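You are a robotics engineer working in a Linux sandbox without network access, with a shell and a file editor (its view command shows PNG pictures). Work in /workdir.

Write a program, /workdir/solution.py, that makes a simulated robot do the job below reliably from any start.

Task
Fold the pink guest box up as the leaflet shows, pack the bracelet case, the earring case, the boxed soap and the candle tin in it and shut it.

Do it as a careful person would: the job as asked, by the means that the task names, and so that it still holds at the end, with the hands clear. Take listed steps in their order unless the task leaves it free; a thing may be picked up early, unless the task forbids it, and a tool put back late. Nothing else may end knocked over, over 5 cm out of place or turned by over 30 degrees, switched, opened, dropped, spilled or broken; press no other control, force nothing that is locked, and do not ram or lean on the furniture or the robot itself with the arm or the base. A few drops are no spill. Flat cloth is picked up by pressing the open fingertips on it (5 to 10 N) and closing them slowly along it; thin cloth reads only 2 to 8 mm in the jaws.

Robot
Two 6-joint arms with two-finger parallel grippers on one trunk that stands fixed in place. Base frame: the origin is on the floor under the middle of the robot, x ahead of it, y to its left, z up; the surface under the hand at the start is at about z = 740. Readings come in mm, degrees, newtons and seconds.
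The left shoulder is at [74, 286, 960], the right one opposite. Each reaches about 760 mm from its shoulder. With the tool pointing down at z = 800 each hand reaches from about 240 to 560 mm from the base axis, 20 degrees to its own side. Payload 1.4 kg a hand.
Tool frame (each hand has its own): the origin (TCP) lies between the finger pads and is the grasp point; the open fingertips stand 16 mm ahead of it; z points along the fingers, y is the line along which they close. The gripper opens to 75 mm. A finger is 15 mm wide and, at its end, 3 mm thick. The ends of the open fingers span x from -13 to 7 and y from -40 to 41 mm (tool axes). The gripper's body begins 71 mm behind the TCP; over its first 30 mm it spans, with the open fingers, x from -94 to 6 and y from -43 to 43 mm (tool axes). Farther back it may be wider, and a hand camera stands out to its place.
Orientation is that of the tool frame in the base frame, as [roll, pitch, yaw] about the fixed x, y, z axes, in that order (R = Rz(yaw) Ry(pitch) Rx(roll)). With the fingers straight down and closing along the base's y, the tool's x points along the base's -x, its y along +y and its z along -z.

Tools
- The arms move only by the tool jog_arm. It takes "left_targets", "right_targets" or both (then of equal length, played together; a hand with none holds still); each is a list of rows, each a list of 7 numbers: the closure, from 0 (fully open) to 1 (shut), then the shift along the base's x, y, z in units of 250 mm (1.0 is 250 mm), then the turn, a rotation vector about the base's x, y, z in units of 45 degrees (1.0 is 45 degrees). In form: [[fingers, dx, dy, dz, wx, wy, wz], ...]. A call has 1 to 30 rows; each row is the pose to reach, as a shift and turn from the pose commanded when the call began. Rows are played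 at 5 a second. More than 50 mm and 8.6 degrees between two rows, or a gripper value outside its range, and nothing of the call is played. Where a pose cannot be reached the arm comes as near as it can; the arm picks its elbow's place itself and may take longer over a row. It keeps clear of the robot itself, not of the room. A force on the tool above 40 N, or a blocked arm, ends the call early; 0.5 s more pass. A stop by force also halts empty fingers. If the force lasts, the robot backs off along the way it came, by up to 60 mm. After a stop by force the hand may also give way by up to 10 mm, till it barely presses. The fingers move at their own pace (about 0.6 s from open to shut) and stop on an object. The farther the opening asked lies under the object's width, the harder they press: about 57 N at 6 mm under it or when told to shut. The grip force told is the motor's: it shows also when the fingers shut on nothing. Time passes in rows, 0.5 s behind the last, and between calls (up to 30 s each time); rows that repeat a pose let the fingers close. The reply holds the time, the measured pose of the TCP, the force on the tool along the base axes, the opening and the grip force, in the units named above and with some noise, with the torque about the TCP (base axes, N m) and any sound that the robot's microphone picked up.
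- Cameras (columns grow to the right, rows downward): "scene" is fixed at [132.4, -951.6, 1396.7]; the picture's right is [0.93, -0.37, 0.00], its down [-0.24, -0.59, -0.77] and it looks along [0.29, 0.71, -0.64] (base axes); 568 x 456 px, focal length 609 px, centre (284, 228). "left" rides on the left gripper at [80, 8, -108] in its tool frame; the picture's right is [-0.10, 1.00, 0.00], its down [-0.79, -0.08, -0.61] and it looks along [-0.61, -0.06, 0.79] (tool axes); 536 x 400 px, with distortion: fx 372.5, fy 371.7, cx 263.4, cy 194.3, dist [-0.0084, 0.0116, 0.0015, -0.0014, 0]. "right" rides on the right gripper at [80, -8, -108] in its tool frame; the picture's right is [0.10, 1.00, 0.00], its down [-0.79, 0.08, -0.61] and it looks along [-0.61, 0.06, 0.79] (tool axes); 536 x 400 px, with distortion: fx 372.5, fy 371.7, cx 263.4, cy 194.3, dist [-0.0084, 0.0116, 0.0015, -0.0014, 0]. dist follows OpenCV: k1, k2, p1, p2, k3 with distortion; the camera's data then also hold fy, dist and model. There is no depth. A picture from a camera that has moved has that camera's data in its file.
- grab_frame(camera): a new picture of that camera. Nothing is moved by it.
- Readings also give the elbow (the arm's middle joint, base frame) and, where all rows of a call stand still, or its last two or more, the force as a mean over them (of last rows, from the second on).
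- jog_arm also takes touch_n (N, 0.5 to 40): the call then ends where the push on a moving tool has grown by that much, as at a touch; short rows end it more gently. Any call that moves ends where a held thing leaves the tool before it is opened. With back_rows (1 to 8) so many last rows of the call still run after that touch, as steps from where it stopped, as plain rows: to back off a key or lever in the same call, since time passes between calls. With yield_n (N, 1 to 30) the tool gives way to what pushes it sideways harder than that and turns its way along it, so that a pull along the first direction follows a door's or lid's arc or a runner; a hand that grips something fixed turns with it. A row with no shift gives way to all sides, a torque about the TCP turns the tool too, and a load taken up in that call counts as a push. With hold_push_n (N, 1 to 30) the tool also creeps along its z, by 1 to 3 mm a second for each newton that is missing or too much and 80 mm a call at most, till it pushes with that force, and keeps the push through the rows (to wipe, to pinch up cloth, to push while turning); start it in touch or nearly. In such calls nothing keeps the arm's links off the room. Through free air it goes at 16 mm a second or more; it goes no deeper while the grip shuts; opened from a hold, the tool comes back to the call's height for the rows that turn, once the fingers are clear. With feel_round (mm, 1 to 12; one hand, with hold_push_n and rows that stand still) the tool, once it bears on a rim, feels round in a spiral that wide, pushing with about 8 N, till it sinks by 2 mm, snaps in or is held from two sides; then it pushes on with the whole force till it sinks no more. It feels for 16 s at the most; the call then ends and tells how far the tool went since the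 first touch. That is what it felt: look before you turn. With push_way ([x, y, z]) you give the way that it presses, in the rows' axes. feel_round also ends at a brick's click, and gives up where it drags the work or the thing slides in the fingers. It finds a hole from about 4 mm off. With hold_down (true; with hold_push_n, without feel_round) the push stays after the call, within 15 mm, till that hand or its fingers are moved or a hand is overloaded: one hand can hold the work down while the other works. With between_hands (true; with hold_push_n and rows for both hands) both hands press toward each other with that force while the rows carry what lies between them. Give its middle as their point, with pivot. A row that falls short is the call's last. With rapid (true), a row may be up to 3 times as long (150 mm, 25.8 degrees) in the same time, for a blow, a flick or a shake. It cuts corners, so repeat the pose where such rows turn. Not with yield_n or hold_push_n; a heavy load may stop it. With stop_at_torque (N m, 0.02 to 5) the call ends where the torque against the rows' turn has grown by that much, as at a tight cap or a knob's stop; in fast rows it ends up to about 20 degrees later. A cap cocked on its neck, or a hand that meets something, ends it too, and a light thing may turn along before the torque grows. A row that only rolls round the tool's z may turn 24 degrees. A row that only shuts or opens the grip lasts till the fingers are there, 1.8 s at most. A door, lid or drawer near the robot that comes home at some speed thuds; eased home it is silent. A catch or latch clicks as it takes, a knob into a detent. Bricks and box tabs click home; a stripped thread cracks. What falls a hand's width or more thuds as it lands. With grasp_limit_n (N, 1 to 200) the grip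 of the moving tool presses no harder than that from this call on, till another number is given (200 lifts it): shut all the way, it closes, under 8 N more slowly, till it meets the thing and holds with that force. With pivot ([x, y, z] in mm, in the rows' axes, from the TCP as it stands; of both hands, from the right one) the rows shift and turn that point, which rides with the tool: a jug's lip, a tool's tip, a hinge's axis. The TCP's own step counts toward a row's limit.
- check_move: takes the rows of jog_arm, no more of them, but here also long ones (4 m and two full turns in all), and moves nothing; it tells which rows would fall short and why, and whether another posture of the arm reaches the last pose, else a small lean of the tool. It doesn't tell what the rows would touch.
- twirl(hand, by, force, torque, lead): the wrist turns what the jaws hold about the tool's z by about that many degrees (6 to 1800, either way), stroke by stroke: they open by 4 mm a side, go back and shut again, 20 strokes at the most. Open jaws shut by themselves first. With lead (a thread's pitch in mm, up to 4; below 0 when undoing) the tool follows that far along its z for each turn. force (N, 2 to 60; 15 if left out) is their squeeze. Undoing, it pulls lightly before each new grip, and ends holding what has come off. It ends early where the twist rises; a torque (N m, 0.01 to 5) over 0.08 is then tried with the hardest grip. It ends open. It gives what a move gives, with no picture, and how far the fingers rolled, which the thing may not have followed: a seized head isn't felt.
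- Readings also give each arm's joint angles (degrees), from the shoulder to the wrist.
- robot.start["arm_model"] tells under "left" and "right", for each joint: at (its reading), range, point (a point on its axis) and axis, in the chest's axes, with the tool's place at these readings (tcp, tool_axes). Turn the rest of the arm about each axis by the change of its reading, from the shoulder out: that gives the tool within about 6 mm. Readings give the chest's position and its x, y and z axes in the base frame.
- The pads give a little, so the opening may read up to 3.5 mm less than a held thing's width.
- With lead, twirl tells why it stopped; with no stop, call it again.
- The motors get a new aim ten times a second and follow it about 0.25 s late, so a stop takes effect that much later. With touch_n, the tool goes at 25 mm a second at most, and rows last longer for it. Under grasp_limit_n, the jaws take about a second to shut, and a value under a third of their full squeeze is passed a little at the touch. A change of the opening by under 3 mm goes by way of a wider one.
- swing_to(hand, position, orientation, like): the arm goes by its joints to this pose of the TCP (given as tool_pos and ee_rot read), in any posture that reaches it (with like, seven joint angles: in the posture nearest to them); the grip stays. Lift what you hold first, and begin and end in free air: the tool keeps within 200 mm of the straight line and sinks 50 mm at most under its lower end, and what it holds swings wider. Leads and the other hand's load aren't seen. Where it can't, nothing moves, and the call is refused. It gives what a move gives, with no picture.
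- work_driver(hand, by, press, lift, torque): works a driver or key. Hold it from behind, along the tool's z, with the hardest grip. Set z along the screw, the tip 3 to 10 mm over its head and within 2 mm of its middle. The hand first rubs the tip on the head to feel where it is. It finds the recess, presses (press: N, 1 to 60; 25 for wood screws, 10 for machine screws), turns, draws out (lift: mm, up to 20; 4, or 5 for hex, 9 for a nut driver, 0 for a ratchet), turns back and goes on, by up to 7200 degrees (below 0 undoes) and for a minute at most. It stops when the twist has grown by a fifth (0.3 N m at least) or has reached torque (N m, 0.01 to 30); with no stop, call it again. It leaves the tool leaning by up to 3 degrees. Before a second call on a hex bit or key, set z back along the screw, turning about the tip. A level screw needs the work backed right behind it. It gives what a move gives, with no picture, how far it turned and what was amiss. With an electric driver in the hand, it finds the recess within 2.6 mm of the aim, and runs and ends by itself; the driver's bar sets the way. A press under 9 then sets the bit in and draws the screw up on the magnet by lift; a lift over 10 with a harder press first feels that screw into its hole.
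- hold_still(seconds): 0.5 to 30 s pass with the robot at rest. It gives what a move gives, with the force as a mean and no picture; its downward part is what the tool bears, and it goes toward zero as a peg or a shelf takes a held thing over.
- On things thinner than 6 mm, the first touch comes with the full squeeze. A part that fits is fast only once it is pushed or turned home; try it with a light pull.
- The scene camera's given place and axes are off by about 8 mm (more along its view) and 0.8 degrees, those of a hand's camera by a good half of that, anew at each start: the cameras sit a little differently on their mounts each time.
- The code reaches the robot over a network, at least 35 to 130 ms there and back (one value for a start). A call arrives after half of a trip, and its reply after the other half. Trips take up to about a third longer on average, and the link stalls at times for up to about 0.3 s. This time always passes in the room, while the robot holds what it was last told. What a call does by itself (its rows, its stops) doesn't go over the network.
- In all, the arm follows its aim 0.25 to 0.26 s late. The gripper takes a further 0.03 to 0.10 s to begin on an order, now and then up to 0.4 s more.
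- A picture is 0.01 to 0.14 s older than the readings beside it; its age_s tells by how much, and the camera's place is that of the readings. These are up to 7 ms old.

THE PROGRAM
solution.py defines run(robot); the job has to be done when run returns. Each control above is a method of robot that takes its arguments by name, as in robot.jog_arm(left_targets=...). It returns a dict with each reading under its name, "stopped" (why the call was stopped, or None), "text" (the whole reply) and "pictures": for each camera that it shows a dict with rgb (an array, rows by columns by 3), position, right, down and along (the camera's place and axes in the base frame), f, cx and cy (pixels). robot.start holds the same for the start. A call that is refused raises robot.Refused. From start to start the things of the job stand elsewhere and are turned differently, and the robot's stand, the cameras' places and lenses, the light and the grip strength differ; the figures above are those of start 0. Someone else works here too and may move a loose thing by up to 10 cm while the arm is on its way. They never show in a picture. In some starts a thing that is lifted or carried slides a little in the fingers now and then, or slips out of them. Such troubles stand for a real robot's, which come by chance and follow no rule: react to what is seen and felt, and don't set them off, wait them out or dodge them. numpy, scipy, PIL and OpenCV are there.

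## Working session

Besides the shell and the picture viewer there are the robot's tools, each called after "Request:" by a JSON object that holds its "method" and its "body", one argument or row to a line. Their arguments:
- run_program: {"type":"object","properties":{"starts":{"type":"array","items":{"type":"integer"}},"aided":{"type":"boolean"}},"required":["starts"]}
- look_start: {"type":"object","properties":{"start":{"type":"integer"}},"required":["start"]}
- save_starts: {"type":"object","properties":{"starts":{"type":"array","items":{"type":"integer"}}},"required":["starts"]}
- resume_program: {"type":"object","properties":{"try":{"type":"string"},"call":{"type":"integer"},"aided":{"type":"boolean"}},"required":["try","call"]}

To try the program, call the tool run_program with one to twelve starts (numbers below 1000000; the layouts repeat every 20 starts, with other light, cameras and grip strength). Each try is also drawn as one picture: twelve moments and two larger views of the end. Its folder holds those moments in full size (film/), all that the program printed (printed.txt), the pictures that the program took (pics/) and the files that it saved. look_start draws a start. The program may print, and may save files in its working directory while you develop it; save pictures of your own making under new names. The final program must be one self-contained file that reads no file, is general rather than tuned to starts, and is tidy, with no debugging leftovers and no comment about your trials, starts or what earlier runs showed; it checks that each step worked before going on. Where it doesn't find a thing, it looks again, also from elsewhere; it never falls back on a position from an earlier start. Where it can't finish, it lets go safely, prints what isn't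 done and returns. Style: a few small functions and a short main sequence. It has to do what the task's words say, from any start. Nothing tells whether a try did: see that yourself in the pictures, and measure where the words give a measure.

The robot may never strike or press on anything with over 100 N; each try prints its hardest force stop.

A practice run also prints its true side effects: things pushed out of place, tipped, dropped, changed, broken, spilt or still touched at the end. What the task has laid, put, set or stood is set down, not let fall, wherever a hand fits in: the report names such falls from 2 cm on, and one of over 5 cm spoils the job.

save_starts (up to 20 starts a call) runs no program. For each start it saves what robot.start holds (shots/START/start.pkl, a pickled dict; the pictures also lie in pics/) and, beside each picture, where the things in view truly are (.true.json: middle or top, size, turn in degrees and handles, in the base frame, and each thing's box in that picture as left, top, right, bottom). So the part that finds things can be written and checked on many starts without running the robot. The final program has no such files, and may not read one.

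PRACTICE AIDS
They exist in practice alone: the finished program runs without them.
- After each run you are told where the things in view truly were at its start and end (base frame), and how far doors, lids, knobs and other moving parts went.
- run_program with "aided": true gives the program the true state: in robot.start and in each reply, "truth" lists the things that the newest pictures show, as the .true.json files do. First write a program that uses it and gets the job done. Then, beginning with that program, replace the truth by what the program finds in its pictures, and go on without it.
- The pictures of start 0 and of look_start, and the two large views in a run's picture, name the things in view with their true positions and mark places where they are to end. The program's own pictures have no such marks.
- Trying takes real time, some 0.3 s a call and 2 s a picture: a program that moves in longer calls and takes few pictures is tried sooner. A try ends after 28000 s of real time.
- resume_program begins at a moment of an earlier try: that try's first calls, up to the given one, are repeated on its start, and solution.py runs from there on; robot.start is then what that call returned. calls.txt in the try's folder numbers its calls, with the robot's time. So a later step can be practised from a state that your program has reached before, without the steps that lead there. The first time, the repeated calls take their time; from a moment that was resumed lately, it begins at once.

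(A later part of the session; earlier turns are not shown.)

Request:
{"method": "run_program", "body": {
  "starts": [220,221,222,223,224,225,226,227,228,229]
}}

```text
start 220: the program ran to its end; ended at 1293 s after 664 calls; force stops 1, the hardest at 40 N; side effects: none; picture: runs/072_start220/film.png
truly, at the start (base frame, mm): pink guest box middle [433.0, -181.0, 750.0], turned 179.0 degrees; bracelet case middle [338.0, 202.0, 760.0], turned -40.0 degrees; pink guest box inside top [433.0, -183.0, 752.0], turned 179.0 degrees; earring case middle [384.0, 73.0, 762.0], turned 19.0 degrees; boxed soap middle [470.0, 200.0, 760.0], turned 52.0 degrees; candle tin middle [433.0, -608.0, 762.0], turned 136.0 degrees; pink guest box right back ear middle [318.0, -297.0, 750.0], turned to 0.0 degrees (shut 90.0, open 0.0); pink guest box back wall middle [431.0, -299.0, 750.0], turned to -0.0 degrees (shut 90.0, open 0.0); pink guest box right lid wing middle [326.0, -414.0, 750.0], turned to 0.0 degrees (shut 90.0, open 0.0); pink guest box right front ear middle [322.0, -62.0, 750.0], turned to -0.0 degrees (shut 90.0, open 0.0); pink guest box lid middle [429.0, -412.0, 750.0], turned to 0.0 degrees (shut 90.0, open 0.0); pink guest box right side middle [320.0, -179.0, 750.0], turned to 0.0 degrees (shut 90.0, open 0.0); packing board middle [433.0, -203.0, 744.0], turned -91.0 degrees; pink guest box inner wall middle [436.0, -3.0, 750.0], turned to 0.0 degrees (shut 90.0, open 0.0); pink guest box wall top middle [435.0, -33.0, 750.0], turned to -0.0 degrees (shut 90.0, open 0.0); pink guest box left back ear middle [544.0, -300.0, 750.0], turned to 0.0 degrees (shut 90.0, open 0.0)
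truly, at the end (base frame, mm): pink guest box middle [408.0, -11.0, 750.0], turned 180.0 degrees; packing board middle [432.0, -203.0, 744.0], turned -91.0 degrees; pink guest box wall top middle [408.0, 78.0, 804.0], turned to 85.2 degrees (shut 90.0, open 0.0); pink guest box front wall middle [408.0, 81.0, 777.0], turned to 89.5 degrees (shut 90.0, open 0.0); pink guest box back wall middle [408.0, -103.0, 777.0], turned to 87.8 degrees (shut 90.0, open 0.0); pink guest box inner wall middle [408.0, 74.0, 778.0], turned to 94.0 degrees (shut 90.0, open 0.0); pink guest box lid flap middle [408.0, 69.0, 775.0], turned to 85.6 degrees (shut 90.0, open 0.0); pink guest box lid middle [408.0, -18.0, 800.0], turned to 94.2 degrees (shut 90.0, open 0.0); pink guest box right side middle [321.0, -11.0, 777.0], turned to 89.9 degrees (shut 90.0, open 0.0); pink guest box right lid wing middle [326.0, -15.0, 780.0], turned to 89.7 degrees (shut 90.0, open 0.0); pink guest box left side middle [494.0, -11.0, 777.0], turned to 89.8 degrees (shut 90.0, open 0.0); guest box leaflet middle [759.0, -238.0, 873.0], turned -96.0 degrees
truly, parts that move: pink guest box right back ear turns from 90 (shut) to 0 (open) degrees: 0 at the start, -63.5 to 157.2 on the way, 89.8 at the end; pink guest box back wall turns from 90 (shut) to 0 (open) degrees: -0 at the start, -0.3 to 90.5 on the way, 87.8 at the end; pink guest box right lid wing turns from 90 (shut) to 0 (open) degrees: 0 at the start, 0 to 158.8 on the way, 89.7 at the end; pink guest box right front ear turns from 90 (shut) to 0 (open) degrees: -0 at the start, -66.5 to 150.3 on the way, 89.6 at the end; pink guest box lid turns from 90 (shut) to 0 (open) degrees: 0 at the start, -2 to 94.2 on the way, 94.2 at the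 end; pink guest box right side turns from 90 (shut) to 0 (open) degrees: 0 at the start, 0 to 157.3 on the way, 89.9 at the end; pink guest box inner wall turns from 90 (shut) to 0 (open) degrees: 0 at the start, -0.3 to 109.6 on the way, 94 at the end; pink guest box wall top turns from 90 (shut) to 0 (open) degrees: -0 at the start, -0 to 97.3 on the way, 85.2 at the end

start 221: the program ran to its end; ended at 1083 s after 533 calls; force stops 0; side effects: none; picture: runs/072_start221/film.png
truly, at the start (base frame, mm): pink guest box middle [348.0, -128.0, 750.0], turned 180.0 degrees; bracelet case middle [362.0, 338.0, 751.0], turned 158.0 degrees; pink guest box inside top [348.0, -130.0, 752.0], turned 180.0 degrees; boxed soap middle [253.0, 223.0, 760.0], turned 48.0 degrees; candle tin middle [289.0, -539.0, 762.0], turned 160.0 degrees; pink guest box back wall middle [348.0, -247.0, 750.0], turned to -0.0 degrees (shut 90.0, open 0.0); packing board middle [348.0, -150.0, 744.0], turned -90.0 degrees; pink guest box left back ear middle [461.0, -246.0, 750.0], turned to 0.0 degrees (shut 90.0, open 0.0); pink guest box lid middle [348.0, -360.0, 750.0], turned to 0.0 degrees (shut 90.0, open 0.0); pink guest box left lid wing middle [451.0, -363.0, 750.0], turned to 0.0 degrees (shut 90.0, open 0.0); pink guest box right lid wing middle [245.0, -363.0, 750.0], turned to 0.0 degrees (shut 90.0, open 0.0); pink guest box left side middle [461.0, -128.0, 750.0], turned to 0.0 degrees (shut 90.0, open 0.0); pink guest box right side middle [235.0, -128.0, 750.0], turned to 0.0 degrees (shut 90.0, open 0.0); pink guest box inner wall middle [348.0, 49.0, 750.0], turned to 0.0 degrees (shut 90.0, open 0.0); pink guest box right front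 ear middle [235.0, -11.0, 750.0], turned to -0.0 degrees (shut 90.0, open 0.0); pink guest box wall top middle [348.0, 20.0, 750.0], turned to -0.0 degrees (shut 90.0, open 0.0)
truly, at the end (base frame, mm): pink guest box middle [385.0, -14.0, 750.0], turned 178.0 degrees; packing board middle [348.0, -150.0, 744.0], turned -90.0 degrees; pink guest box wall top middle [387.0, 74.0, 804.0], turned to 88.4 degrees (shut 90.0, open 0.0); pink guest box right back ear middle [325.0, -101.0, 777.0], turned to 90.0 degrees (shut 90.0, open 0.0); pink guest box back wall middle [382.0, -107.0, 777.0], turned to 87.8 degrees (shut 90.0, open 0.0); pink guest box front wall middle [387.0, 78.0, 777.0], turned to 89.5 degrees (shut 90.0, open 0.0); pink guest box inner wall middle [387.0, 71.0, 778.0], turned to 90.8 degrees (shut 90.0, open 0.0); pink guest box lid flap middle [387.0, 66.0, 776.0], turned to 85.8 degrees (shut 90.0, open 0.0); pink guest box lid middle [384.0, -21.0, 801.0], turned to 94.0 degrees (shut 90.0, open 0.0); pink guest box right lid wing middle [303.0, -16.0, 780.0], turned to 89.8 degrees (shut 90.0, open 0.0); pink guest box right side middle [298.0, -12.0, 777.0], turned to 89.9 degrees (shut 90.0, open 0.0); pink guest box left lid wing middle [464.0, -20.0, 780.0], turned to 96.2 degrees (shut 90.0, open 0.0); pink guest box left side middle [471.0, -16.0, 777.0], turned to 90.1 degrees (shut 90.0, open 0.0); guest box leaflet middle [653.0, -70.0, 873.0], turned -96.0 degrees
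truly, parts that move: pink guest box back wall turns from 90 (shut) to 0 (open) degrees: -0 at the start, -0.3 to 90.5 on the way, 87.8 at the end; pink guest box left back ear turns from 90 (shut) to 0 (open) degrees: 0 at the start, -77 to 156.5 on the way, 89.5 at the end; pink guest box lid turns from 90 (shut) to 0 (open) degrees: 0 at the start, -2 to 94 on the way, 94 at the end; pink guest box left lid wing turns from 90 (shut) to 0 (open) degrees: 0 at the start, 0 to 164.7 on the way, 96.2 at the end; pink guest box right lid wing turns from 90 (shut) to 0 (open) degrees: 0 at the start, 0 to 164.2 on the way, 89.8 at the end; pink guest box left side turns from 90 (shut) to 0 (open) degrees: 0 at the start, 0 to 160.6 on the way, 90.1 at the end; pink guest box right side turns from 90 (shut) to 0 (open) degrees: 0 at the start, 0 to 159.5 on the way, 89.9 at the end; pink guest box inner wall turns from 90 (shut) to 0 (open) degrees: 0 at the start, -0.2 to 112 on the way, 90.8 at the end

start 222: the program ran to its end; ended at 1105 s after 539 calls; force stops 1, the hardest at 40 N; side effects: none; picture: runs/072_start222/film.png
truly, at the start (base frame, mm): pink guest box middle [458.0, 10.0, 750.0], turned 173.0 degrees; bracelet case middle [506.0, 327.0, 760.0], turned 54.0 degrees; pink guest box inside top [457.0, 8.0, 752.0], turned 173.0 degrees; earring case middle [403.0, 407.0, 759.0], turned -119.0 degrees; boxed soap middle [724.0, 216.0, 751.0], turned 88.0 degrees; candle tin middle [425.0, -510.0, 758.0], turned -76.0 degrees; pink guest box lid flap middle [414.0, -327.0, 750.0], turned to 0.0 degrees (shut 90.0, open 0.0); pink guest box right front ear middle [361.0, 141.0, 750.0], turned to -0.0 degrees (shut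 90.0, open 0.0); pink guest box right lid wing middle [325.0, -210.0, 750.0], turned to 0.0 degrees (shut 90.0, open 0.0); pink guest box inner wall middle [481.0, 186.0, 750.0], turned to 0.0 degrees (shut 90.0, open 0.0); pink guest box wall top middle [477.0, 157.0, 750.0], turned to 0.0 degrees (shut 90.0, open 0.0); pink guest box front wall middle [473.0, 127.0, 750.0], turned to -0.0 degrees (shut 90.0, open 0.0); pink guest box lid middle [428.0, -220.0, 750.0], turned to 0.0 degrees (shut 90.0, open 0.0); pink guest box right side middle [345.0, 24.0, 750.0], turned to -0.0 degrees (shut 90.0, open 0.0); pink guest box left lid wing middle [529.0, -236.0, 750.0], turned to 0.0 degrees (shut 90.0, open 0.0); pink guest box left front ear middle [585.0, 112.0, 750.0], turned to -0.0 degrees (shut 90.0, open 0.0)
truly, at the end (base frame, mm): pink guest box middle [401.0, 19.0, 750.0], turned 178.0 degrees; pink guest box wall top middle [405.0, 107.0, 804.0], turned to 89.5 degrees (shut 90.0, open 0.0); pink guest box front wall middle [405.0, 111.0, 777.0], turned to 89.5 degrees (shut 90.0, open 0.0); pink guest box inner wall middle [405.0, 103.0, 777.0], turned to 89.7 degrees (shut 90.0, open 0.0); pink guest box lid flap middle [404.0, 99.0, 775.0], turned to 85.5 degrees (shut 90.0, open 0.0); pink guest box right back ear middle [341.0, -67.0, 777.0], turned to 90.3 degrees (shut 90.0, open 0.0); pink guest box back wall middle [398.0, -74.0, 777.0], turned to 87.8 degrees (shut 90.0, open 0.0); packing board middle [444.0, -47.0, 744.0], turned -90.0 degrees; pink guest box lid middle [401.0, 12.0, 800.0], turned to 94.3 degrees (shut 90.0, open 0.0); pink guest box right side middle [315.0, 22.0, 777.0], turned to 90.0 degrees (shut 90.0, open 0.0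); pink guest box right lid wing middle [319.0, 18.0, 779.0], turned to 88.2 degrees (shut 90.0, open 0.0); pink guest box left side middle [488.0, 15.0, 777.0], turned to 89.9 degrees (shut 90.0, open 0.0)
truly, parts that move: pink guest box lid flap turns from 90 (shut) to 0 (open) degrees: 0 at the start, 0 to 117 on the way, 85.5 at the end; pink guest box right front ear turns from 90 (shut) to 0 (open) degrees: -0 at the start, -74.7 to 150.5 on the way, 89.6 at the end; pink guest box right lid wing turns from 90 (shut) to 0 (open) degrees: 0 at the start, 0 to 152 on the way, 88.2 at the end; pink guest box inner wall turns from 90 (shut) to 0 (open) degrees: 0 at the start, -0.7 to 110.8 on the way, 89.7 at the end; pink guest box wall top turns from 90 (shut) to 0 (open) degrees: 0 at the start, 0 to 97.3 on the way, 89.5 at the end; pink guest box front wall turns from 90 (shut) to 0 (open) degrees: -0 at the start, -0.3 to 90.1 on the way, 89.5 at the end; pink guest box lid turns from 90 (shut) to 0 (open) degrees: 0 at the start, -1.7 to 94.3 on the way, 94.3 at the end; pink guest box right side turns from 90 (shut) to 0 (open) degrees: -0 at the start, -0 to 159.9 on the way, 90 at the end

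start 223: the program ran to its end; ended at 1181 s after 596 calls; force stops 2, the hardest at 40 N; side effects: none; picture: runs/072_start223/film.png
truly, at the start (base frame, mm): pink guest box middle [298.0, -178.0, 750.0], turned 180.0 degrees; bracelet case middle [278.0, 227.0, 760.0], turned -147.0 degrees; pink guest box inside top [298.0, -180.0, 752.0], turned 180.0 degrees; earring case middle [258.0, 77.0, 762.0], turned -139.0 degrees; boxed soap middle [481.0, 60.0, 756.0], turned -156.0 degrees; candle tin middle [256.0, -619.0, 762.0], turned -97.0 degrees; pink guest box inner wall middle [298.0, -1.0, 750.0], turned to 0.0 degrees (shut 90.0, open 0.0); pink guest box back wall middle [298.0, -297.0, 750.0], turned to -0.0 degrees (shut 90.0, open 0.0); pink guest box wall top middle [298.0, -30.0, 750.0], turned to -0.0 degrees (shut 90.0, open 0.0); packing board middle [298.0, -200.0, 744.0], turned -90.0 degrees; pink guest box front wall middle [298.0, -60.0, 750.0], turned to -0.0 degrees (shut 90.0, open 0.0); pink guest box left back ear middle [411.0, -296.0, 750.0], turned to 0.0 degrees (shut 90.0, open 0.0); pink guest box left side middle [411.0, -178.0, 750.0], turned to -0.0 degrees (shut 90.0, open 0.0); pink guest box lid middle [298.0, -410.0, 750.0], turned to 0.0 degrees (shut 90.0, open 0.0); pink guest box left front ear middle [411.0, -61.0, 750.0], turned to -0.0 degrees (shut 90.0, open 0.0); pink guest box right lid wing middle [195.0, -413.0, 750.0], turned to 0.0 degrees (shut 90.0, open 0.0)
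truly, at the end (base frame, mm): pink guest box middle [387.0, -31.0, 750.0], turned 180.0 degrees; packing board middle [298.0, -200.0, 744.0], turned -90.0 degrees; pink guest box wall top middle [387.0, 58.0, 804.0], turned to 87.1 degrees (shut 90.0, open 0.0); pink guest box front wall middle [387.0, 61.0, 777.0], turned to 89.5 degrees (shut 90.0, open 0.0); pink guest box inner wall middle [387.0, 54.0, 778.0], turned to 92.1 degrees (shut 90.0, open 0.0); pink guest box lid flap middle [387.0, 49.0, 775.0], turned to 85.4 degrees (shut 90.0, open 0.0); pink guest box back wall middle [387.0, -123.0, 777.0], turned to 87.7 degrees (shut 90.0, open 0.0); pink guest box lid middle [387.0, -38.0, 800.0], turned to 94.4 degrees (shut 90.0, open 0.0); guest box leaflet middle [603.0, -251.0, 873.0], turned -96.0 degrees; pink guest box right side middle [300.0, -31.0, 777.0], turned to 90.0 degrees (shut 90.0, open 0.0); pink guest box right lid wing middle [304.0, -35.0, 779.0], turned to 89.3 degrees (shut 90.0, open 0.0); pink guest box left side middle [473.0, -31.0, 777.0], turned to 90.0 degrees (shut 90.0, open 0.0)
truly, parts that move: pink guest box inner wall turns from 90 (shut) to 0 (open) degrees: 0 at the start, 0 to 112.2 on the way, 92.1 at the end; pink guest box back wall turns from 90 (shut) to 0 (open) degrees: -0 at the start, -0.2 to 90.5 on the way, 87.7 at the end; pink guest box wall top turns from 90 (shut) to 0 (open) degrees: -0 at the start, -0 to 97.3 on the way, 87.1 at the end; pink guest box front wall turns from 90 (shut) to 0 (open) degrees: -0 at the start, -0.1 to 90.1 on the way, 89.5 at the end; pink guest box left back ear turns from 90 (shut) to 0 (open) degrees: 0 at the start, -35.1 to 156.8 on the way, 89.5 at the end;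 pink guest box left side turns from 90 (shut) to 0 (open) degrees: -0 at the start, -0 to 150.5 on the way, 90 at the end; pink guest box lid turns from 90 (shut) to 0 (open) degrees: 0 at the start, -1.9 to 94.4 on the way, 94.4 at the end; pink guest box left front ear turns from 90 (shut) to 0 (open) degrees: -0 at the start, -34.7 to 150.3 on the way, 89.6 at the end

start 224: the program ran to its end; ended at 1163 s after 573 calls; force stops 2, the hardest at 51 N; side effects: none; picture: runs/072_start224/film.png
truly, at the start (base frame, mm): pink guest box middle [282.0, -139.0, 750.0], turned 180.0 degrees; bracelet case middle [315.0, 296.0, 758.0], turned 128.0 degrees; pink guest box inside top [282.0, -141.0, 752.0], turned 180.0 degrees; earring case middle [276.0, 151.0, 762.0], turned -112.0 degrees; boxed soap middle [366.0, 106.0, 760.0], turned -152.0 degrees; candle tin middle [350.0, -575.0, 762.0], turned 50.0 degrees; pink guest box inner wall middle [283.0, 38.0, 750.0], turned to 0.0 degrees (shut 90.0, open 0.0); pink guest box wall top middle [283.0, 9.0, 750.0], turned to -0.0 degrees (shut 90.0, open 0.0); pink guest box front wall middle [283.0, -21.0, 750.0], turned to -0.0 degrees (shut 90.0, open 0.0); pink guest box left front ear middle [396.0, -23.0, 750.0], turned to -0.0 degrees (shut 90.0, open 0.0); pink guest box back wall middle [281.0, -258.0, 750.0], turned to -0.0 degrees (shut 90.0, open 0.0); pink guest box left back ear middle [394.0, -258.0, 750.0], turned to 0.0 degrees (shut 90.0, open 0.0); packing board middle [282.0, -161.0, 744.0], turned -90.0 degrees; pink guest box left side middle [395.0, -140.0, 750.0], turned to -0.0 degrees (shut 90.0, open 0.0); pink guest box lid middle [281.0, -371.0,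 750.0], turned to 0.0 degrees (shut 90.0, open 0.0); pink guest box left lid wing middle [383.0, -375.0, 750.0], turned to 0.0 degrees (shut 90.0, open 0.0)
truly, at the end (base frame, mm): pink guest box middle [383.0, -23.0, 750.0], turned 180.0 degrees; pink guest box inside top [383.0, -24.0, 752.0], turned 180.0 degrees; pink guest box wall top middle [384.0, 66.0, 804.0], turned to 89.5 degrees (shut 90.0, open 0.0); packing board middle [282.0, -161.0, 744.0], turned -90.0 degrees; pink guest box right back ear middle [325.0, -111.0, 777.0], turned to 89.5 degrees (shut 90.0, open 0.0); pink guest box back wall middle [382.0, -115.0, 777.0], turned to 87.7 degrees (shut 90.0, open 0.0); pink guest box front wall middle [384.0, 69.0, 777.0], turned to 89.5 degrees (shut 90.0, open 0.0); pink guest box inner wall middle [383.0, 62.0, 777.0], turned to 89.7 degrees (shut 90.0, open 0.0); pink guest box lid flap middle [383.0, 57.0, 777.0], turned to 85.9 degrees (shut 90.0, open 0.0); pink guest box lid middle [383.0, -30.0, 801.0], turned to 93.9 degrees (shut 90.0, open 0.0); pink guest box right side middle [296.0, -22.0, 777.0], turned to 89.6 degrees (shut 90.0, open 0.0); pink guest box left lid wing middle [465.0, -27.0, 780.0], turned to 89.5 degrees (shut 90.0, open 0.0); pink guest box left side middle [469.0, -23.0, 777.0], turned to 90.1 degrees (shut 90.0, open 0.0); guest box leaflet middle [616.0, -122.0, 873.0], turned -95.0 degrees; pink polishing cloth middle [541.0, -634.0, 779.0]
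truly, parts that move: pink guest box inner wall turns from 90 (shut) to 0 (open) degrees: 0 at the start, 0 to 110.8 on the way, 89.7 at the end; pink guest box wall top turns from 90 (shut) to 0 (open) degrees: -0 at the start, -0 to 96.9 on the way, 89.5 at the end; pink guest box front wall turns from 90 (shut) to 0 (open) degrees: -0 at the start, -0.3 to 90.5 on the way, 89.5 at the end; pink guest box left front ear turns from 90 (shut) to 0 (open) degrees: -0 at the start, -74.3 to 150.5 on the way, 89.6 at the end; pink guest box back wall turns from 90 (shut) to 0 (open) degrees: -0 at the start, -0.2 to 90.5 on the way, 87.7 at the end; pink guest box left back ear turns from 90 (shut) to 0 (open) degrees: 0 at the start, -74.2 to 157.3 on the way, 89.8 at the end; pink guest box left side turns from 90 (shut) to 0 (open) degrees: -0 at the start, -0 to 159.8 on the way, 90.1 at the end; pink guest box lid turns from 90 (shut) to 0 (open) degrees: 0 at the start, -2.6 to 93.9 on the way, 93.9 at the end

start 225: the program ran to its end; ended at 1037 s after 513 calls; force stops 1, the hardest at 40 N; side effects: none; picture: runs/072_start225/film.png
truly, at the start (base frame, mm): pink guest box middle [435.0, -194.0, 750.0], turned -179.0 degrees; bracelet case middle [436.0, 218.0, 760.0], turned 148.0 degrees; pink guest box inside top [435.0, -196.0, 752.0], turned -179.0 degrees; earring case middle [313.0, 141.0, 762.0], turned -89.0 degrees; boxed soap middle [581.0, 168.0, 760.0], turned -108.0 degrees; candle tin middle [406.0, -672.0, 759.0], turned 70.0 degrees; pink guest box right back ear middle [323.0, -313.0, 750.0], turned to 0.0 degrees (shut 90.0, open 0.0); pink guest box back wall middle [436.0, -312.0, 750.0], turned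 to -0.0 degrees (shut 90.0, open 0.0); pink guest box right side middle [321.0, -195.0, 750.0], turned to -0.0 degrees (shut 90.0, open 0.0); packing board middle [435.0, -216.0, 744.0], turned -89.0 degrees; pink guest box right lid wing middle [334.0, -430.0, 750.0], turned to 0.0 degrees (shut 90.0, open 0.0); pink guest box right front ear middle [321.0, -78.0, 750.0], turned to -0.0 degrees (shut 90.0, open 0.0); pink guest box lid middle [437.0, -425.0, 750.0], turned to 0.0 degrees (shut 90.0, open 0.0); pink guest box inner wall middle [433.0, -17.0, 750.0], turned to 0.0 degrees (shut 90.0, open 0.0); pink guest box left back ear middle [549.0, -311.0, 750.0], turned to 0.0 degrees (shut 90.0, open 0.0); pink guest box wall top middle [433.0, -46.0, 750.0], turned to 0.0 degrees (shut 90.0, open 0.0)
truly, at the end (base frame, mm): pink guest box middle [420.0, -39.0, 750.0], turned -178.0 degrees; pink guest box inside top [420.0, -40.0, 752.0], turned -178.0 degrees; packing board middle [435.0, -216.0, 744.0], turned -89.0 degrees; pink guest box right back ear middle [365.0, -128.0, 777.0], turned to 90.5 degrees (shut 90.0, open 0.0); pink guest box wall top middle [417.0, 50.0, 804.0], turned to 89.3 degrees (shut 90.0, open 0.0); pink guest box back wall middle [422.0, -131.0, 777.0], turned to 88.5 degrees (shut 90.0, open 0.0); pink guest box front wall middle [417.0, 53.0, 777.0], turned to 89.5 degrees (shut 90.0, open 0.0); pink guest box inner wall middle [417.0, 46.0, 777.0], turned to 89.9 degrees (shut 90.0, open 0.0); pink guest box lid flap middle [418.0, 42.0, 775.0], turned to 86.3 degrees (shut 90.0, open 0.0); pink guest box lid middle [420.0, -45.0, 800.0], turned to 93.6 degrees (shut 90.0, open 0.0); pink guest box right lid wing middle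 [338.0, -44.0, 779.0], turned to 89.8 degrees (shut 90.0, open 0.0); pink guest box right side middle [333.0, -41.0, 777.0], turned to 90.0 degrees (shut 90.0, open 0.0); pink guest box left side middle [506.0, -36.0, 777.0], turned to 89.6 degrees (shut 90.0, open 0.0); guest box leaflet middle [770.0, -111.0, 873.0], turned -101.0 degrees
truly, parts that move: pink guest box right back ear turns from 90 (shut) to 0 (open) degrees: 0 at the start, -64.6 to 157.2 on the way, 90.5 at the end; pink guest box back wall turns from 90 (shut) to 0 (open) degrees: -0 at the start, -0.1 to 90.5 on the way, 88.5 at the end; pink guest box right side turns from 90 (shut) to 0 (open) degrees: -0 at the start, -0 to 157.6 on the way, 90 at the end; pink guest box right lid wing turns from 90 (shut) to 0 (open) degrees: 0 at the start, 0 to 157.2 on the way, 89.8 at the end; pink guest box right front ear turns from 90 (shut) to 0 (open) degrees: -0 at the start, -67.2 to 149.5 on the way, 89.6 at the end; pink guest box lid turns from 90 (shut) to 0 (open) degrees: 0 at the start, -1.8 to 93.6 on the way, 93.6 at the end; pink guest box inner wall turns from 90 (shut) to 0 (open) degrees: 0 at the start, -0.1 to 110.5 on the way, 89.9 at the end; pink guest box left back ear turns from 90 (shut) to 0 (open) degrees: 0 at the start, -30.1 to 157.1 on the way, 89.5 at the end

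start 226: the program ran to its end; ended at 1185 s after 593 calls; force stops 2, the hardest at 40 N; side effects: none; picture: runs/072_start226/film.png
truly, at the start (base frame, mm): pink guest box middle [448.0, -28.0, 750.0], turned 179.0 degrees; bracelet case middle [542.0, 348.0, 760.0], turned -179.0 degrees; pink guest box inside top [448.0, -30.0, 752.0], turned 179.0 degrees; earring case middle [311.0, 179.0, 762.0], turned -176.0 degrees; boxed soap middle [405.0, 372.0, 760.0], turned 118.0 degrees; candle tin middle [414.0, -431.0, 762.0], turned -20.0 degrees; pink guest box inner wall middle [452.0, 149.0, 750.0], turned to 0.0 degrees (shut 90.0, open 0.0); pink guest box wall top middle [451.0, 120.0, 750.0], turned to -0.0 degrees (shut 90.0, open 0.0); pink guest box right front ear middle [338.0, 92.0, 750.0], turned to -0.0 degrees (shut 90.0, open 0.0); pink guest box front wall middle [451.0, 90.0, 750.0], turned to -0.0 degrees (shut 90.0, open 0.0); pink guest box right back ear middle [333.0, -143.0, 750.0], turned to 0.0 degrees (shut 90.0, open 0.0); pink guest box right side middle [335.0, -26.0, 750.0], turned to 0.0 degrees (shut 90.0, open 0.0); pink guest box left front ear middle [564.0, 87.0, 750.0], turned to -0.0 degrees (shut 90.0, open 0.0); pink guest box right lid wing middle [340.0, -261.0, 750.0], turned to 0.0 degrees (shut 90.0, open 0.0); pink guest box back wall middle [446.0, -146.0, 750.0], turned to -0.0 degrees (shut 90.0, open 0.0); packing board middle [448.0, -50.0, 744.0], turned -91.0 degrees
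truly, at the end (base frame, mm): pink guest box middle [390.0, 8.0, 750.0], turned 179.0 degrees; pink guest box wall top middle [392.0, 96.0, 804.0], turned to 89.4 degrees (shut 90.0, open 0.0); pink guest box front wall middle [392.0, 99.0, 777.0], turned to 89.5 degrees (shut 90.0, open 0.0); pink guest box inner wall middle [392.0, 92.0, 777.0], turned to 89.9 degrees (shut 90.0, open 0.0); pink guest box lid flap middle [392.0, 88.0, 775.0], turned to 87.3 degrees (shut 90.0, open 0.0); pink guest box right back ear middle [330.0, -79.0, 777.0], turned to 90.2 degrees (shut 90.0, open 0.0); pink guest box back wall middle [387.0, -84.0, 777.0], turned to 89.4 degrees (shut 90.0, open 0.0); pink guest box lid middle [389.0, 2.0, 800.0], turned to 92.8 degrees (shut 90.0, open 0.0); pink guest box right side middle [303.0, 10.0, 777.0], turned to 89.9 degrees (shut 90.0, open 0.0); pink guest box right lid wing middle [308.0, 7.0, 779.0], turned to 90.3 degrees (shut 90.0, open 0.0); packing board middle [448.0, -50.0, 744.0], turned -91.0 degrees; pink guest box left side middle [476.0, 5.0, 777.0], turned to 89.5 degrees (shut 90.0, open 0.0)
truly, parts that move: pink guest box inner wall turns from 90 (shut) to 0 (open) degrees: 0 at the start, -0.2 to 110.7 on the way, 89.9 at the end; pink guest box wall top turns from 90 (shut) to 0 (open) degrees: -0 at the start, -0 to 97.2 on the way, 89.4 at the end; pink guest box right front ear turns from 90 (shut) to 0 (open) degrees: -0 at the start, -72.6 to 150.6 on the way, 89.6 at the end; pink guest box front wall turns from 90 (shut) to 0 (open) degrees: -0 at the start, -0.3 to 90.5 on the way, 89.5 at the end; pink guest box right back ear turns from 90 (shut) to 0 (open) degrees: 0 at the start, -72.5 to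 157.3 on the way, 90.2 at the end; pink guest box right side turns from 90 (shut) to 0 (open) degrees: 0 at the start, 0 to 159.3 on the way, 89.9 at the end; pink guest box left front ear turns from 90 (shut) to 0 (open) degrees: -0 at the start, -55.8 to 150.6 on the way, 89.6 at the end; pink guest box right lid wing turns from 90 (shut) to 0 (open) degrees: 0 at the start, 0 to 156.3 on the way, 90.3 at the end

start 227: the program ran to its end; ended at 1063 s after 550 calls; force stops 0; side effects: none; picture: runs/072_start227/film.png
truly, at the start (base frame, mm): pink guest box middle [437.0, -130.0, 750.0], turned -179.0 degrees; bracelet case middle [398.0, 242.0, 760.0], turned -168.0 degrees; pink guest box inside top [437.0, -132.0, 752.0], turned -179.0 degrees; earring case middle [346.0, 342.0, 753.0], turned 101.0 degrees; boxed soap middle [541.0, 215.0, 760.0], turned 92.0 degrees; candle tin middle [571.0, -512.0, 762.0], turned -60.0 degrees; pink guest box right back ear middle [325.0, -249.0, 750.0], turned to 0.0 degrees (shut 90.0, open 0.0); pink guest box right side middle [324.0, -131.0, 750.0], turned to 0.0 degrees (shut 90.0, open 0.0); pink guest box back wall middle [438.0, -248.0, 750.0], turned to -0.0 degrees (shut 90.0, open 0.0); packing board middle [437.0, -152.0, 744.0], turned -89.0 degrees; pink guest box right front ear middle [323.0, -14.0, 750.0], turned to -0.0 degrees (shut 90.0, open 0.0); pink guest box inner wall middle [435.0, 47.0, 750.0], turned to 0.0 degrees (shut 90.0, open 0.0); pink guest box wall top middle [435.0, 18.0, 750.0], turned to -0.0 degrees (shut 90.0, open 0.0); pink guest box right lid wing middle [336.0, -366.0, 750.0], turned to 0.0 degrees (shut 90.0, open 0.0); pink guest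 box front wall middle [436.0, -12.0, 750.0], turned to -0.0 degrees (shut 90.0, open 0.0); pink guest box lid middle [439.0, -361.0, 750.0], turned to 0.0 degrees (shut 90.0, open 0.0)
truly, at the end (base frame, mm): pink guest box middle [418.0, -23.0, 750.0], turned 180.0 degrees; pink guest box wall top middle [418.0, 65.0, 804.0], turned to 89.8 degrees (shut 90.0, open 0.0); pink guest box back wall middle [418.0, -115.0, 777.0], turned to 88.4 degrees (shut 90.0, open 0.0); pink guest box right back ear middle [360.0, -111.0, 777.0], turned to 90.5 degrees (shut 90.0, open 0.0); packing board middle [437.0, -152.0, 744.0], turned -89.0 degrees; pink guest box front wall middle [419.0, 69.0, 777.0], turned to 89.5 degrees (shut 90.0, open 0.0); pink guest box inner wall middle [418.0, 62.0, 777.0], turned to 89.5 degrees (shut 90.0, open 0.0); pink guest box lid flap middle [418.0, 57.0, 775.0], turned to 86.3 degrees (shut 90.0, open 0.0); pink guest box lid middle [418.0, -30.0, 800.0], turned to 93.6 degrees (shut 90.0, open 0.0); pink guest box right lid wing middle [336.0, -26.0, 780.0], turned to 89.5 degrees (shut 90.0, open 0.0); pink guest box right side middle [331.0, -23.0, 777.0], turned to 89.8 degrees (shut 90.0, open 0.0); pink guest box left side middle [505.0, -24.0, 777.0], turned to 89.6 degrees (shut 90.0, open 0.0); guest box leaflet middle [769.0, -104.0, 873.0], turned -94.0 degrees
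truly, parts that move: pink guest box right back ear turns from 90 (shut) to 0 (open) degrees: 0 at the start, -63.3 to 157.6 on the way, 90.5 at the end; pink guest box right side turns from 90 (shut) to 0 (open) degrees: 0 at the start, 0 to 157 on the way, 89.8 at the end; pink guest box back wall turns from 90 (shut) to 0 (open) degrees: -0 at the start, -0.2 to 90.5 on the way, 88.4 at the end; pink guest box right front ear turns from 90 (shut) to 0 (open) degrees: -0 at the start, -65.5 to 150.2 on the way, 89.6 at the end; pink guest box inner wall turns from 90 (shut) to 0 (open) degrees: 0 at the start, -0.2 to 110 on the way, 89.5 at the end; pink guest box wall top turns from 90 (shut) to 0 (open) degrees: -0 at the start, -0 to 97.5 on the way, 89.8 at the end; pink guest box right lid wing turns from 90 (shut) to 0 (open) degrees: 0 at the start, 0 to 161.1 on the way, 89.5 at the end; pink guest box front wall turns from 90 (shut) to 0 (open) degrees: -0 at the start, -0.5 to 90.2 on the way, 89.5 at the end

start 228: the program ran to its end; ended at 1072 s after 543 calls; force stops 1, the hardest at 40 N; side effects: none; picture: runs/072_start228/film.png
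truly, at the start (base frame, mm): pink guest box middle [346.0, -79.0, 750.0], turned -179.0 degrees; bracelet case middle [330.0, 309.0, 760.0], turned -144.0 degrees; pink guest box inside top [346.0, -80.0, 752.0], turned -179.0 degrees; boxed soap middle [444.0, 347.0, 759.0], turned 48.0 degrees; candle tin middle [503.0, -434.0, 762.0], turned -2.0 degrees; pink guest box right side middle [233.0, -80.0, 750.0], turned to -0.0 degrees (shut 90.0, open 0.0); packing board middle [347.0, -100.0, 744.0], turned -89.0 degrees; pink guest box right front ear middle [232.0, 37.0, 750.0], turned to -0.0 degrees (shut 90.0, open 0.0); pink guest box front wall middle [345.0, 40.0, 750.0], turned to -0.0 degrees (shut 90.0, open 0.0); pink guest box right back ear middle [235.0, -198.0, 750.0], turned to 0.0 degrees (shut 90.0, open 0.0); pink guest box back wall middle [348.0, -197.0, 750.0], turned to -0.0 degrees (shut 90.0, open 0.0); pink guest box wall top middle [344.0, 70.0, 750.0], turned to 0.0 degrees (shut 90.0, open 0.0); pink guest box inner wall middle [344.0, 99.0, 750.0], turned to 0.0 degrees (shut 90.0, open 0.0); pink guest box left side middle [459.0, -77.0, 750.0], turned to -0.0 degrees (shut 90.0, open 0.0); pink guest box left front ear middle [458.0, 41.0, 750.0], turned to -0.0 degrees (shut 90.0, open 0.0); pink guest box left back ear middle [461.0, -194.0, 750.0], turned to 0.0 degrees (shut 90.0, open 0.0)
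truly, at the end (base frame, mm): pink guest box middle [385.0, -35.0, 750.0], turned -179.0 degrees; pink guest box back wall middle [387.0, -127.0, 777.0], turned to 87.8 degrees (shut 90.0, open 0.0); pink guest box wall top middle [384.0, 54.0, 804.0], turned to 90.1 degrees (shut 90.0, open 0.0); pink guest box front wall middle [384.0, 57.0, 777.0], turned to 89.5 degrees (shut 90.0, open 0.0); pink guest box inner wall middle [384.0, 50.0, 777.0], turned to 89.1 degrees (shut 90.0, open 0.0); pink guest box lid flap middle [384.0, 46.0, 775.0], turned to 85.4 degrees (shut 90.0, open 0.0); packing board middle [346.0, -100.0, 744.0], turned -89.0 degrees; pink guest box lid middle [386.0, -42.0, 800.0], turned to 94.4 degrees (shut 90.0, open 0.0); pink guest box right lid wing middle [304.0, -40.0, 779.0], turned to 90.2 degrees (shut 90.0, open 0.0); pink guest box right side middle [299.0, -36.0, 777.0], turned to 90.0 degrees (shut 90.0, open 0.0); pink guest box left side middle [472.0, -33.0, 777.0], turned to 89.8 degrees (shut 90.0, open 0.0); guest box leaflet middle [650.0, -110.0, 873.0], turned -86.0 degrees; pink polishing cloth middle [591.0, -584.0, 779.0]
truly, parts that move: pink guest box right side turns from 90 (shut) to 0 (open) degrees: -0 at the start, -0 to 158.1 on the way, 90 at the end; pink guest box right front ear turns from 90 (shut) to 0 (open) degrees: -0 at the start, -69.3 to 150.2 on the way, 89.6 at the end; pink guest box front wall turns from 90 (shut) to 0 (open) degrees: -0 at the start, -0.3 to 90.1 on the way, 89.5 at the end; pink guest box right back ear turns from 90 (shut) to 0 (open) degrees: 0 at the start, -64.3 to 157.1 on the way, 90.1 at the end; pink guest box back wall turns from 90 (shut) to 0 (open) degrees: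 -0 at the start, -0.3 to 90.5 on the way, 87.8 at the end; pink guest box wall top turns from 90 (shut) to 0 (open) degrees: 0 at the start, 0 to 97.3 on the way, 90.1 at the end; pink guest box inner wall turns from 90 (shut) to 0 (open) degrees: 0 at the start, -0.2 to 109.5 on the way, 89.1 at the end; pink guest box left side turns from 90 (shut) to 0 (open) degrees: -0 at the start, -0 to 157.3 on the way, 89.8 at the end

start 229: the program ran to its end; ended at 1147 s after 572 calls; force stops 0; side effects: none; picture: runs/072_start229/film.png
truly, at the start (base frame, mm): pink guest box middle [448.0, -28.0, 750.0], turned 180.0 degrees; bracelet case middle [556.0, 388.0, 760.0], turned 170.0 degrees; pink guest box inside top [448.0, -30.0, 752.0], turned 180.0 degrees; earring case middle [481.0, 246.0, 762.0], turned 18.0 degrees; boxed soap middle [627.0, 286.0, 755.0], turned 82.0 degrees; candle tin middle [399.0, -456.0, 762.0], turned -11.0 degrees; pink guest box right side middle [335.0, -28.0, 750.0], turned to -0.0 degrees (shut 90.0, open 0.0); pink guest box right back ear middle [335.0, -146.0, 750.0], turned to 0.0 degrees (shut 90.0, open 0.0); pink guest box right front ear middle [335.0, 89.0, 750.0], turned to -0.0 degrees (shut 90.0, open 0.0); pink guest box right lid wing middle [345.0, -263.0, 750.0], turned to 0.0 degrees (shut 90.0, open 0.0); pink guest box back wall middle [448.0, -147.0, 750.0], turned to -0.0 degrees (shut 90.0, open 0.0); packing board middle [448.0, -50.0, 744.0], turned -90.0 degrees; pink guest box lid middle [448.0, -260.0, 750.0], turned to 0.0 degrees (shut 90.0, open 0.0); pink guest box front wall middle [448.0, 90.0, 750.0], turned to -0.0 degrees (shut 90.0, open 0.0); pink guest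 box wall top middle [448.0, 120.0, 750.0], turned to -0.0 degrees (shut 90.0, open 0.0); pink guest box inner wall middle [448.0, 149.0, 750.0], turned to 0.0 degrees (shut 90.0, open 0.0)
truly, at the end (base frame, mm): pink guest box middle [382.0, 18.0, 750.0], turned 180.0 degrees; pink guest box wall top middle [382.0, 106.0, 804.0], turned to 88.1 degrees (shut 90.0, open 0.0); pink guest box front wall middle [382.0, 110.0, 777.0], turned to 89.5 degrees (shut 90.0, open 0.0); pink guest box inner wall middle [382.0, 103.0, 778.0], turned to 91.1 degrees (shut 90.0, open 0.0); pink guest box right back ear middle [324.0, -70.0, 777.0], turned to 89.6 degrees (shut 90.0, open 0.0); pink guest box lid flap middle [382.0, 99.0, 775.0], turned to 87.2 degrees (shut 90.0, open 0.0); pink guest box back wall middle [381.0, -74.0, 777.0], turned to 89.3 degrees (shut 90.0, open 0.0); packing board middle [448.0, -50.0, 744.0], turned -90.0 degrees; pink guest box lid middle [381.0, 12.0, 800.0], turned to 92.9 degrees (shut 90.0, open 0.0); pink guest box right side middle [295.0, 18.0, 777.0], turned to 89.5 degrees (shut 90.0, open 0.0); pink guest box right lid wing middle [300.0, 15.0, 779.0], turned to 90.7 degrees (shut 90.0, open 0.0); pink guest box left side middle [468.0, 18.0, 777.0], turned to 89.9 degrees (shut 90.0, open 0.0)
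truly, parts that move: pink guest box right side turns from 90 (shut) to 0 (open) degrees: -0 at the start, -0 to 160.2 on the way, 89.5 at the end; pink guest box right back ear turns from 90 (shut) to 0 (open) degrees: 0 at the start, -75.4 to 157.3 on the way, 89.6 at the end; pink guest box right front ear turns from 90 (shut) to 0 (open) degrees: -0 at the start, -75.5 to 150.2 on the way, 89.6 at the end; pink guest box right lid wing turns from 90 (shut) to 0 (open) degrees: 0 at the start, 0 to 158 on the way, 90.7 at the end; pink guest box back wall turns from 90 (shut) to 0 (open) degrees: -0 at the start, -0.4 to 90.5 on the way, 89.3 at the end; pink guest box lid turns from 90 (shut) to 0 (open) degrees: 0 at the start, -2.1 to 92.9 on the way, 92.9 at the end; pink guest box front wall turns from 90 (shut) to 0 (open) degrees: -0 at the start, -0.3 to 90 on the way, 89.5 at the end; pink guest box wall top turns from 90 (shut) to 0 (open) degrees: -0 at the start, -0 to 97.1 on the way, 88.1 at the end
```

```bash
cd /workdir; for k in $(seq 220 229); do echo "== $k: $(cat runs/072_start$k/printed.txt | head -5)"; done; cat w/mont2.py; python3 w/mont2.py 072; ls runs/072_start220 runs/072_start220/film; ls runs/072_start220/pics | tail -n 12
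```

```text
== 220: 
== 221: 
== 222: 
== 223: 
== 224: 
== 225: 
== 226: 
== 227: 
== 228: 
== 229: 
import sys,glob,cv2,numpy as np,os
run=sys.argv[1]; rows=[]
for d in sorted(glob.glob(f'/workdir/runs/{run}_start*')):
    ps=sorted(glob.glob(d+'/pics/*.png'),key=lambda p:int(os.path.basename(p).split('_')[0]))
    ns=[int(os.path.basename(p).split('_')[0]) for p in ps]
    k=max(i for i in range(1,len(ns)) if ns[i]-ns[i-1]>10)
    row=[]
    for p in (ps[k-4],ps[k-3],ps[-1]):
        im=cv2.resize(cv2.imread(p),(300,224),interpolation=cv2.INTER_AREA)
        cv2.putText(im,d[-3:]+' '+os.path.basename(p)[:-4],(4,16),0,.5,(0,255,255),1); row.append(im)
    rows.append(np.hstack(row))
if len(rows)%2: rows.append(rows[0]*0)
cv2.imwrite('/tmp/m.png',np.vstack([np.hstack(rows[i:i+2]) for i in range(0,len(rows),2)]))
runs/072_start220:
calls.txt
film
film.png
pics
printed.txt
solution.py

runs/072_start220/film:
00_0s.png
01_32s.png
02_87s.png
03_124s.png
04_200s.png
05_288s.png
06_452s.png
07_624s.png
08_774s.png
09_908s.png
10_1121s.png
11_1293s.png
694_right.json
694_right.png
699_right.json
699_right.png
702_right.json
702_right.png
704_right.json
704_right.png
721_left.json
721_left.png
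723_left.json
723_left.png
```

View /tmp/m.png

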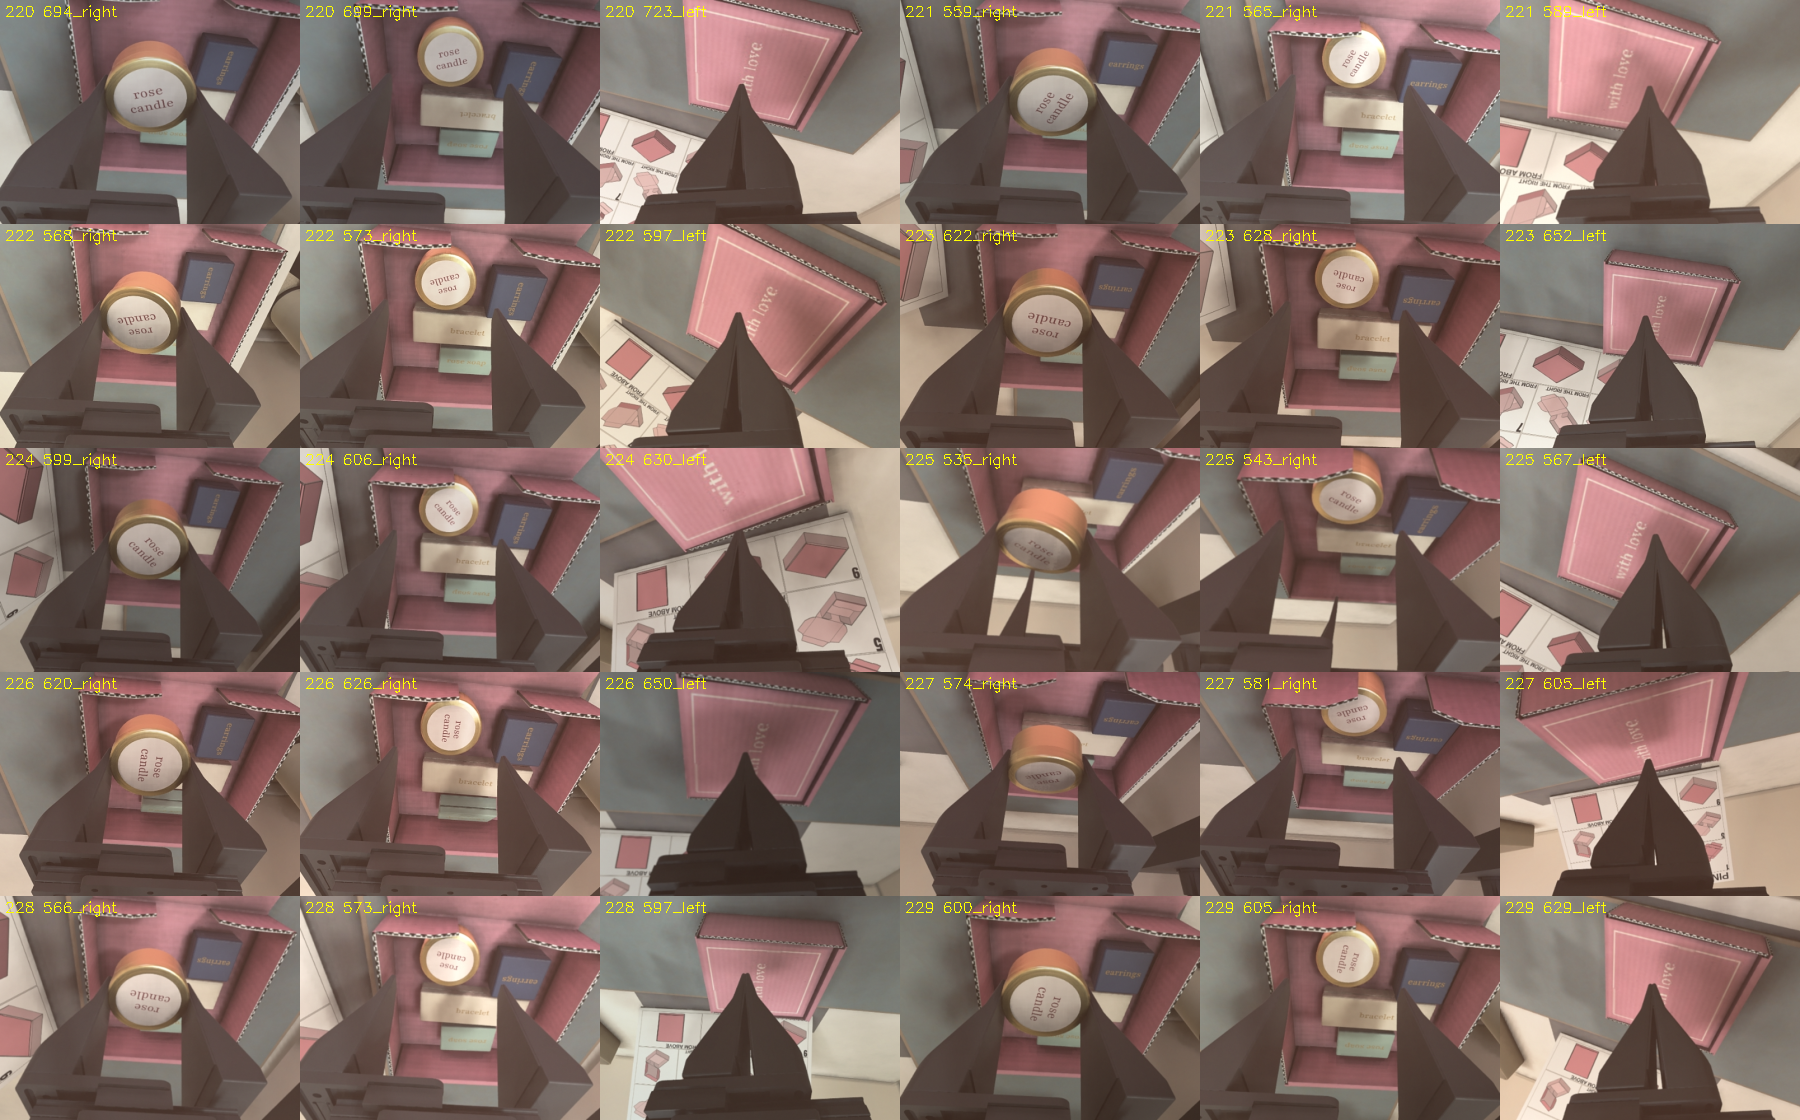

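```bash
cd /workdir; head -c 600 runs/072_start220/calls.txt; echo; for k in $(seq 220 229); do echo "== $k"; grep -iE "thud|slip|slid|leaves|left the|click|stop" runs/072_start$k/calls.txt | grep -viE "touch" | cut -c1-170 | head -8; done; cmp solution.py runs/072_start220/solution.py && echo same; grep -nE "truth|open\(|pickle|imwrite|imread|TODO|debug|trial|start [0-9]" solution.py | head; grep -n "print(" solution.py; tail -n 60 solution.py
```

```text
1 1.4 s jog_arm
2 2.2 s swing_to
3 3.5 s jog_arm
4 4.3 s swing_to
5 4.3 s grab_frame
6 4.4 s grab_frame
7 4.5 s grab_frame
8 6.0 s jog_arm
9 8.0 s jog_arm
10 10.0 s jog_arm
11 10.0 s grab_frame
12 12.4 s jog_arm
13 12.4 s grab_frame
14 13.7 s jog_arm
15 13.7 s grab_frame
16 15.2 s jog_arm
17 15.2 s grab_frame
18 17.1 s jog_arm
19 17.2 s grab_frame
20 18.7 s jog_arm
21 18.7 s grab_frame
22 20.8 s jog_arm
23 20.8 s grab_frame
24 22.3 s jog_arm
25 22.4 s grab_frame
26 24.5 s jog_arm
27 24.5 s grab_frame
28 26.8 s jog_arm
29 26.9 s grab_frame
30 28.4 s jog_arm
31 28.4 s grab_frame
32 29.9 s jog_ar
== 220
== 221
== 222
== 223
== 224
== 225
== 226
== 227
== 228
== 229
same
972:        trial = box.varied(x, names)
973:        return sum(cover(view, trial) / 30 + (edge_votes(view, trial, moving).sum() if moving else 0) for view in views)
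1993:            print(f'Stopped, since {trouble}.  Not done:', '; '.join(what for what, _ in STEPS[number:]))
    for item in robot.items:
        pack(robot, item)


STEPS = [('finding the blank', get_ready),
         ('finding the items', find_items),
         ('folding the sides', fold_sides),
         ('folding the back ears', fold_back_ears),
         ('folding the front ears', fold_front_ears),
         ('locking the front wall', fold_front),
         ('folding the back wall', fold_back),
         ('folding the wings and the flap', fold_wings_and_flap),
         ('raising the lid', raise_lid),
         ('packing the items', pack_all),
         ('shutting the lid', shut_lid)]


def let_go(robot):
    """Frees the hands; a held item is first lowered onto what lies under it."""
    robot.free()
    arm, robot.holder = robot.holder, None
    if arm:
        with suppress(Failed):
            robot.move(arm, arm.aim._replace(p=vec(*arm.aim.p[:2], 3)), touch_n=20)
        robot.free()


def recover(robot, trouble, first):
    """Frees the hands and looks afresh."""
    let_go(robot)
    if robot.right.card is not None:
        robot.park_both(first)
        see(robot, robot.nearer(robot.box.rims(robot.in_work or ['floor']).mean(0)), *robot.in_work)
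        find_items(robot)
        if isinstance(trouble, NoRoom):
            bring(robot, MIDDLE)


def attempt(robot, step):
    """Does a step, and tries again where it fails.  Gives the last trouble if it stays undone."""
    trouble, robot.in_work = None, []
    for arm in (robot.right, robot.left) * 3:
        try:
            if trouble:
                recover(robot, trouble, arm)
            step(robot)
            return None
        except (Failed, robot.link.Refused, cv2.error, ValueError) as error:  # the last two: a picture with nothing to fit
            trouble = error
    return trouble


def run(link):
    robot = Robot(link)
    for number, (_, step) in enumerate(STEPS):
        trouble = attempt(robot, step)
        if trouble:
            let_go(robot)
            print(f'Stopped, since {trouble}.  Not done:', '; '.join(what for what, _ in STEPS[number:]))
            return
```

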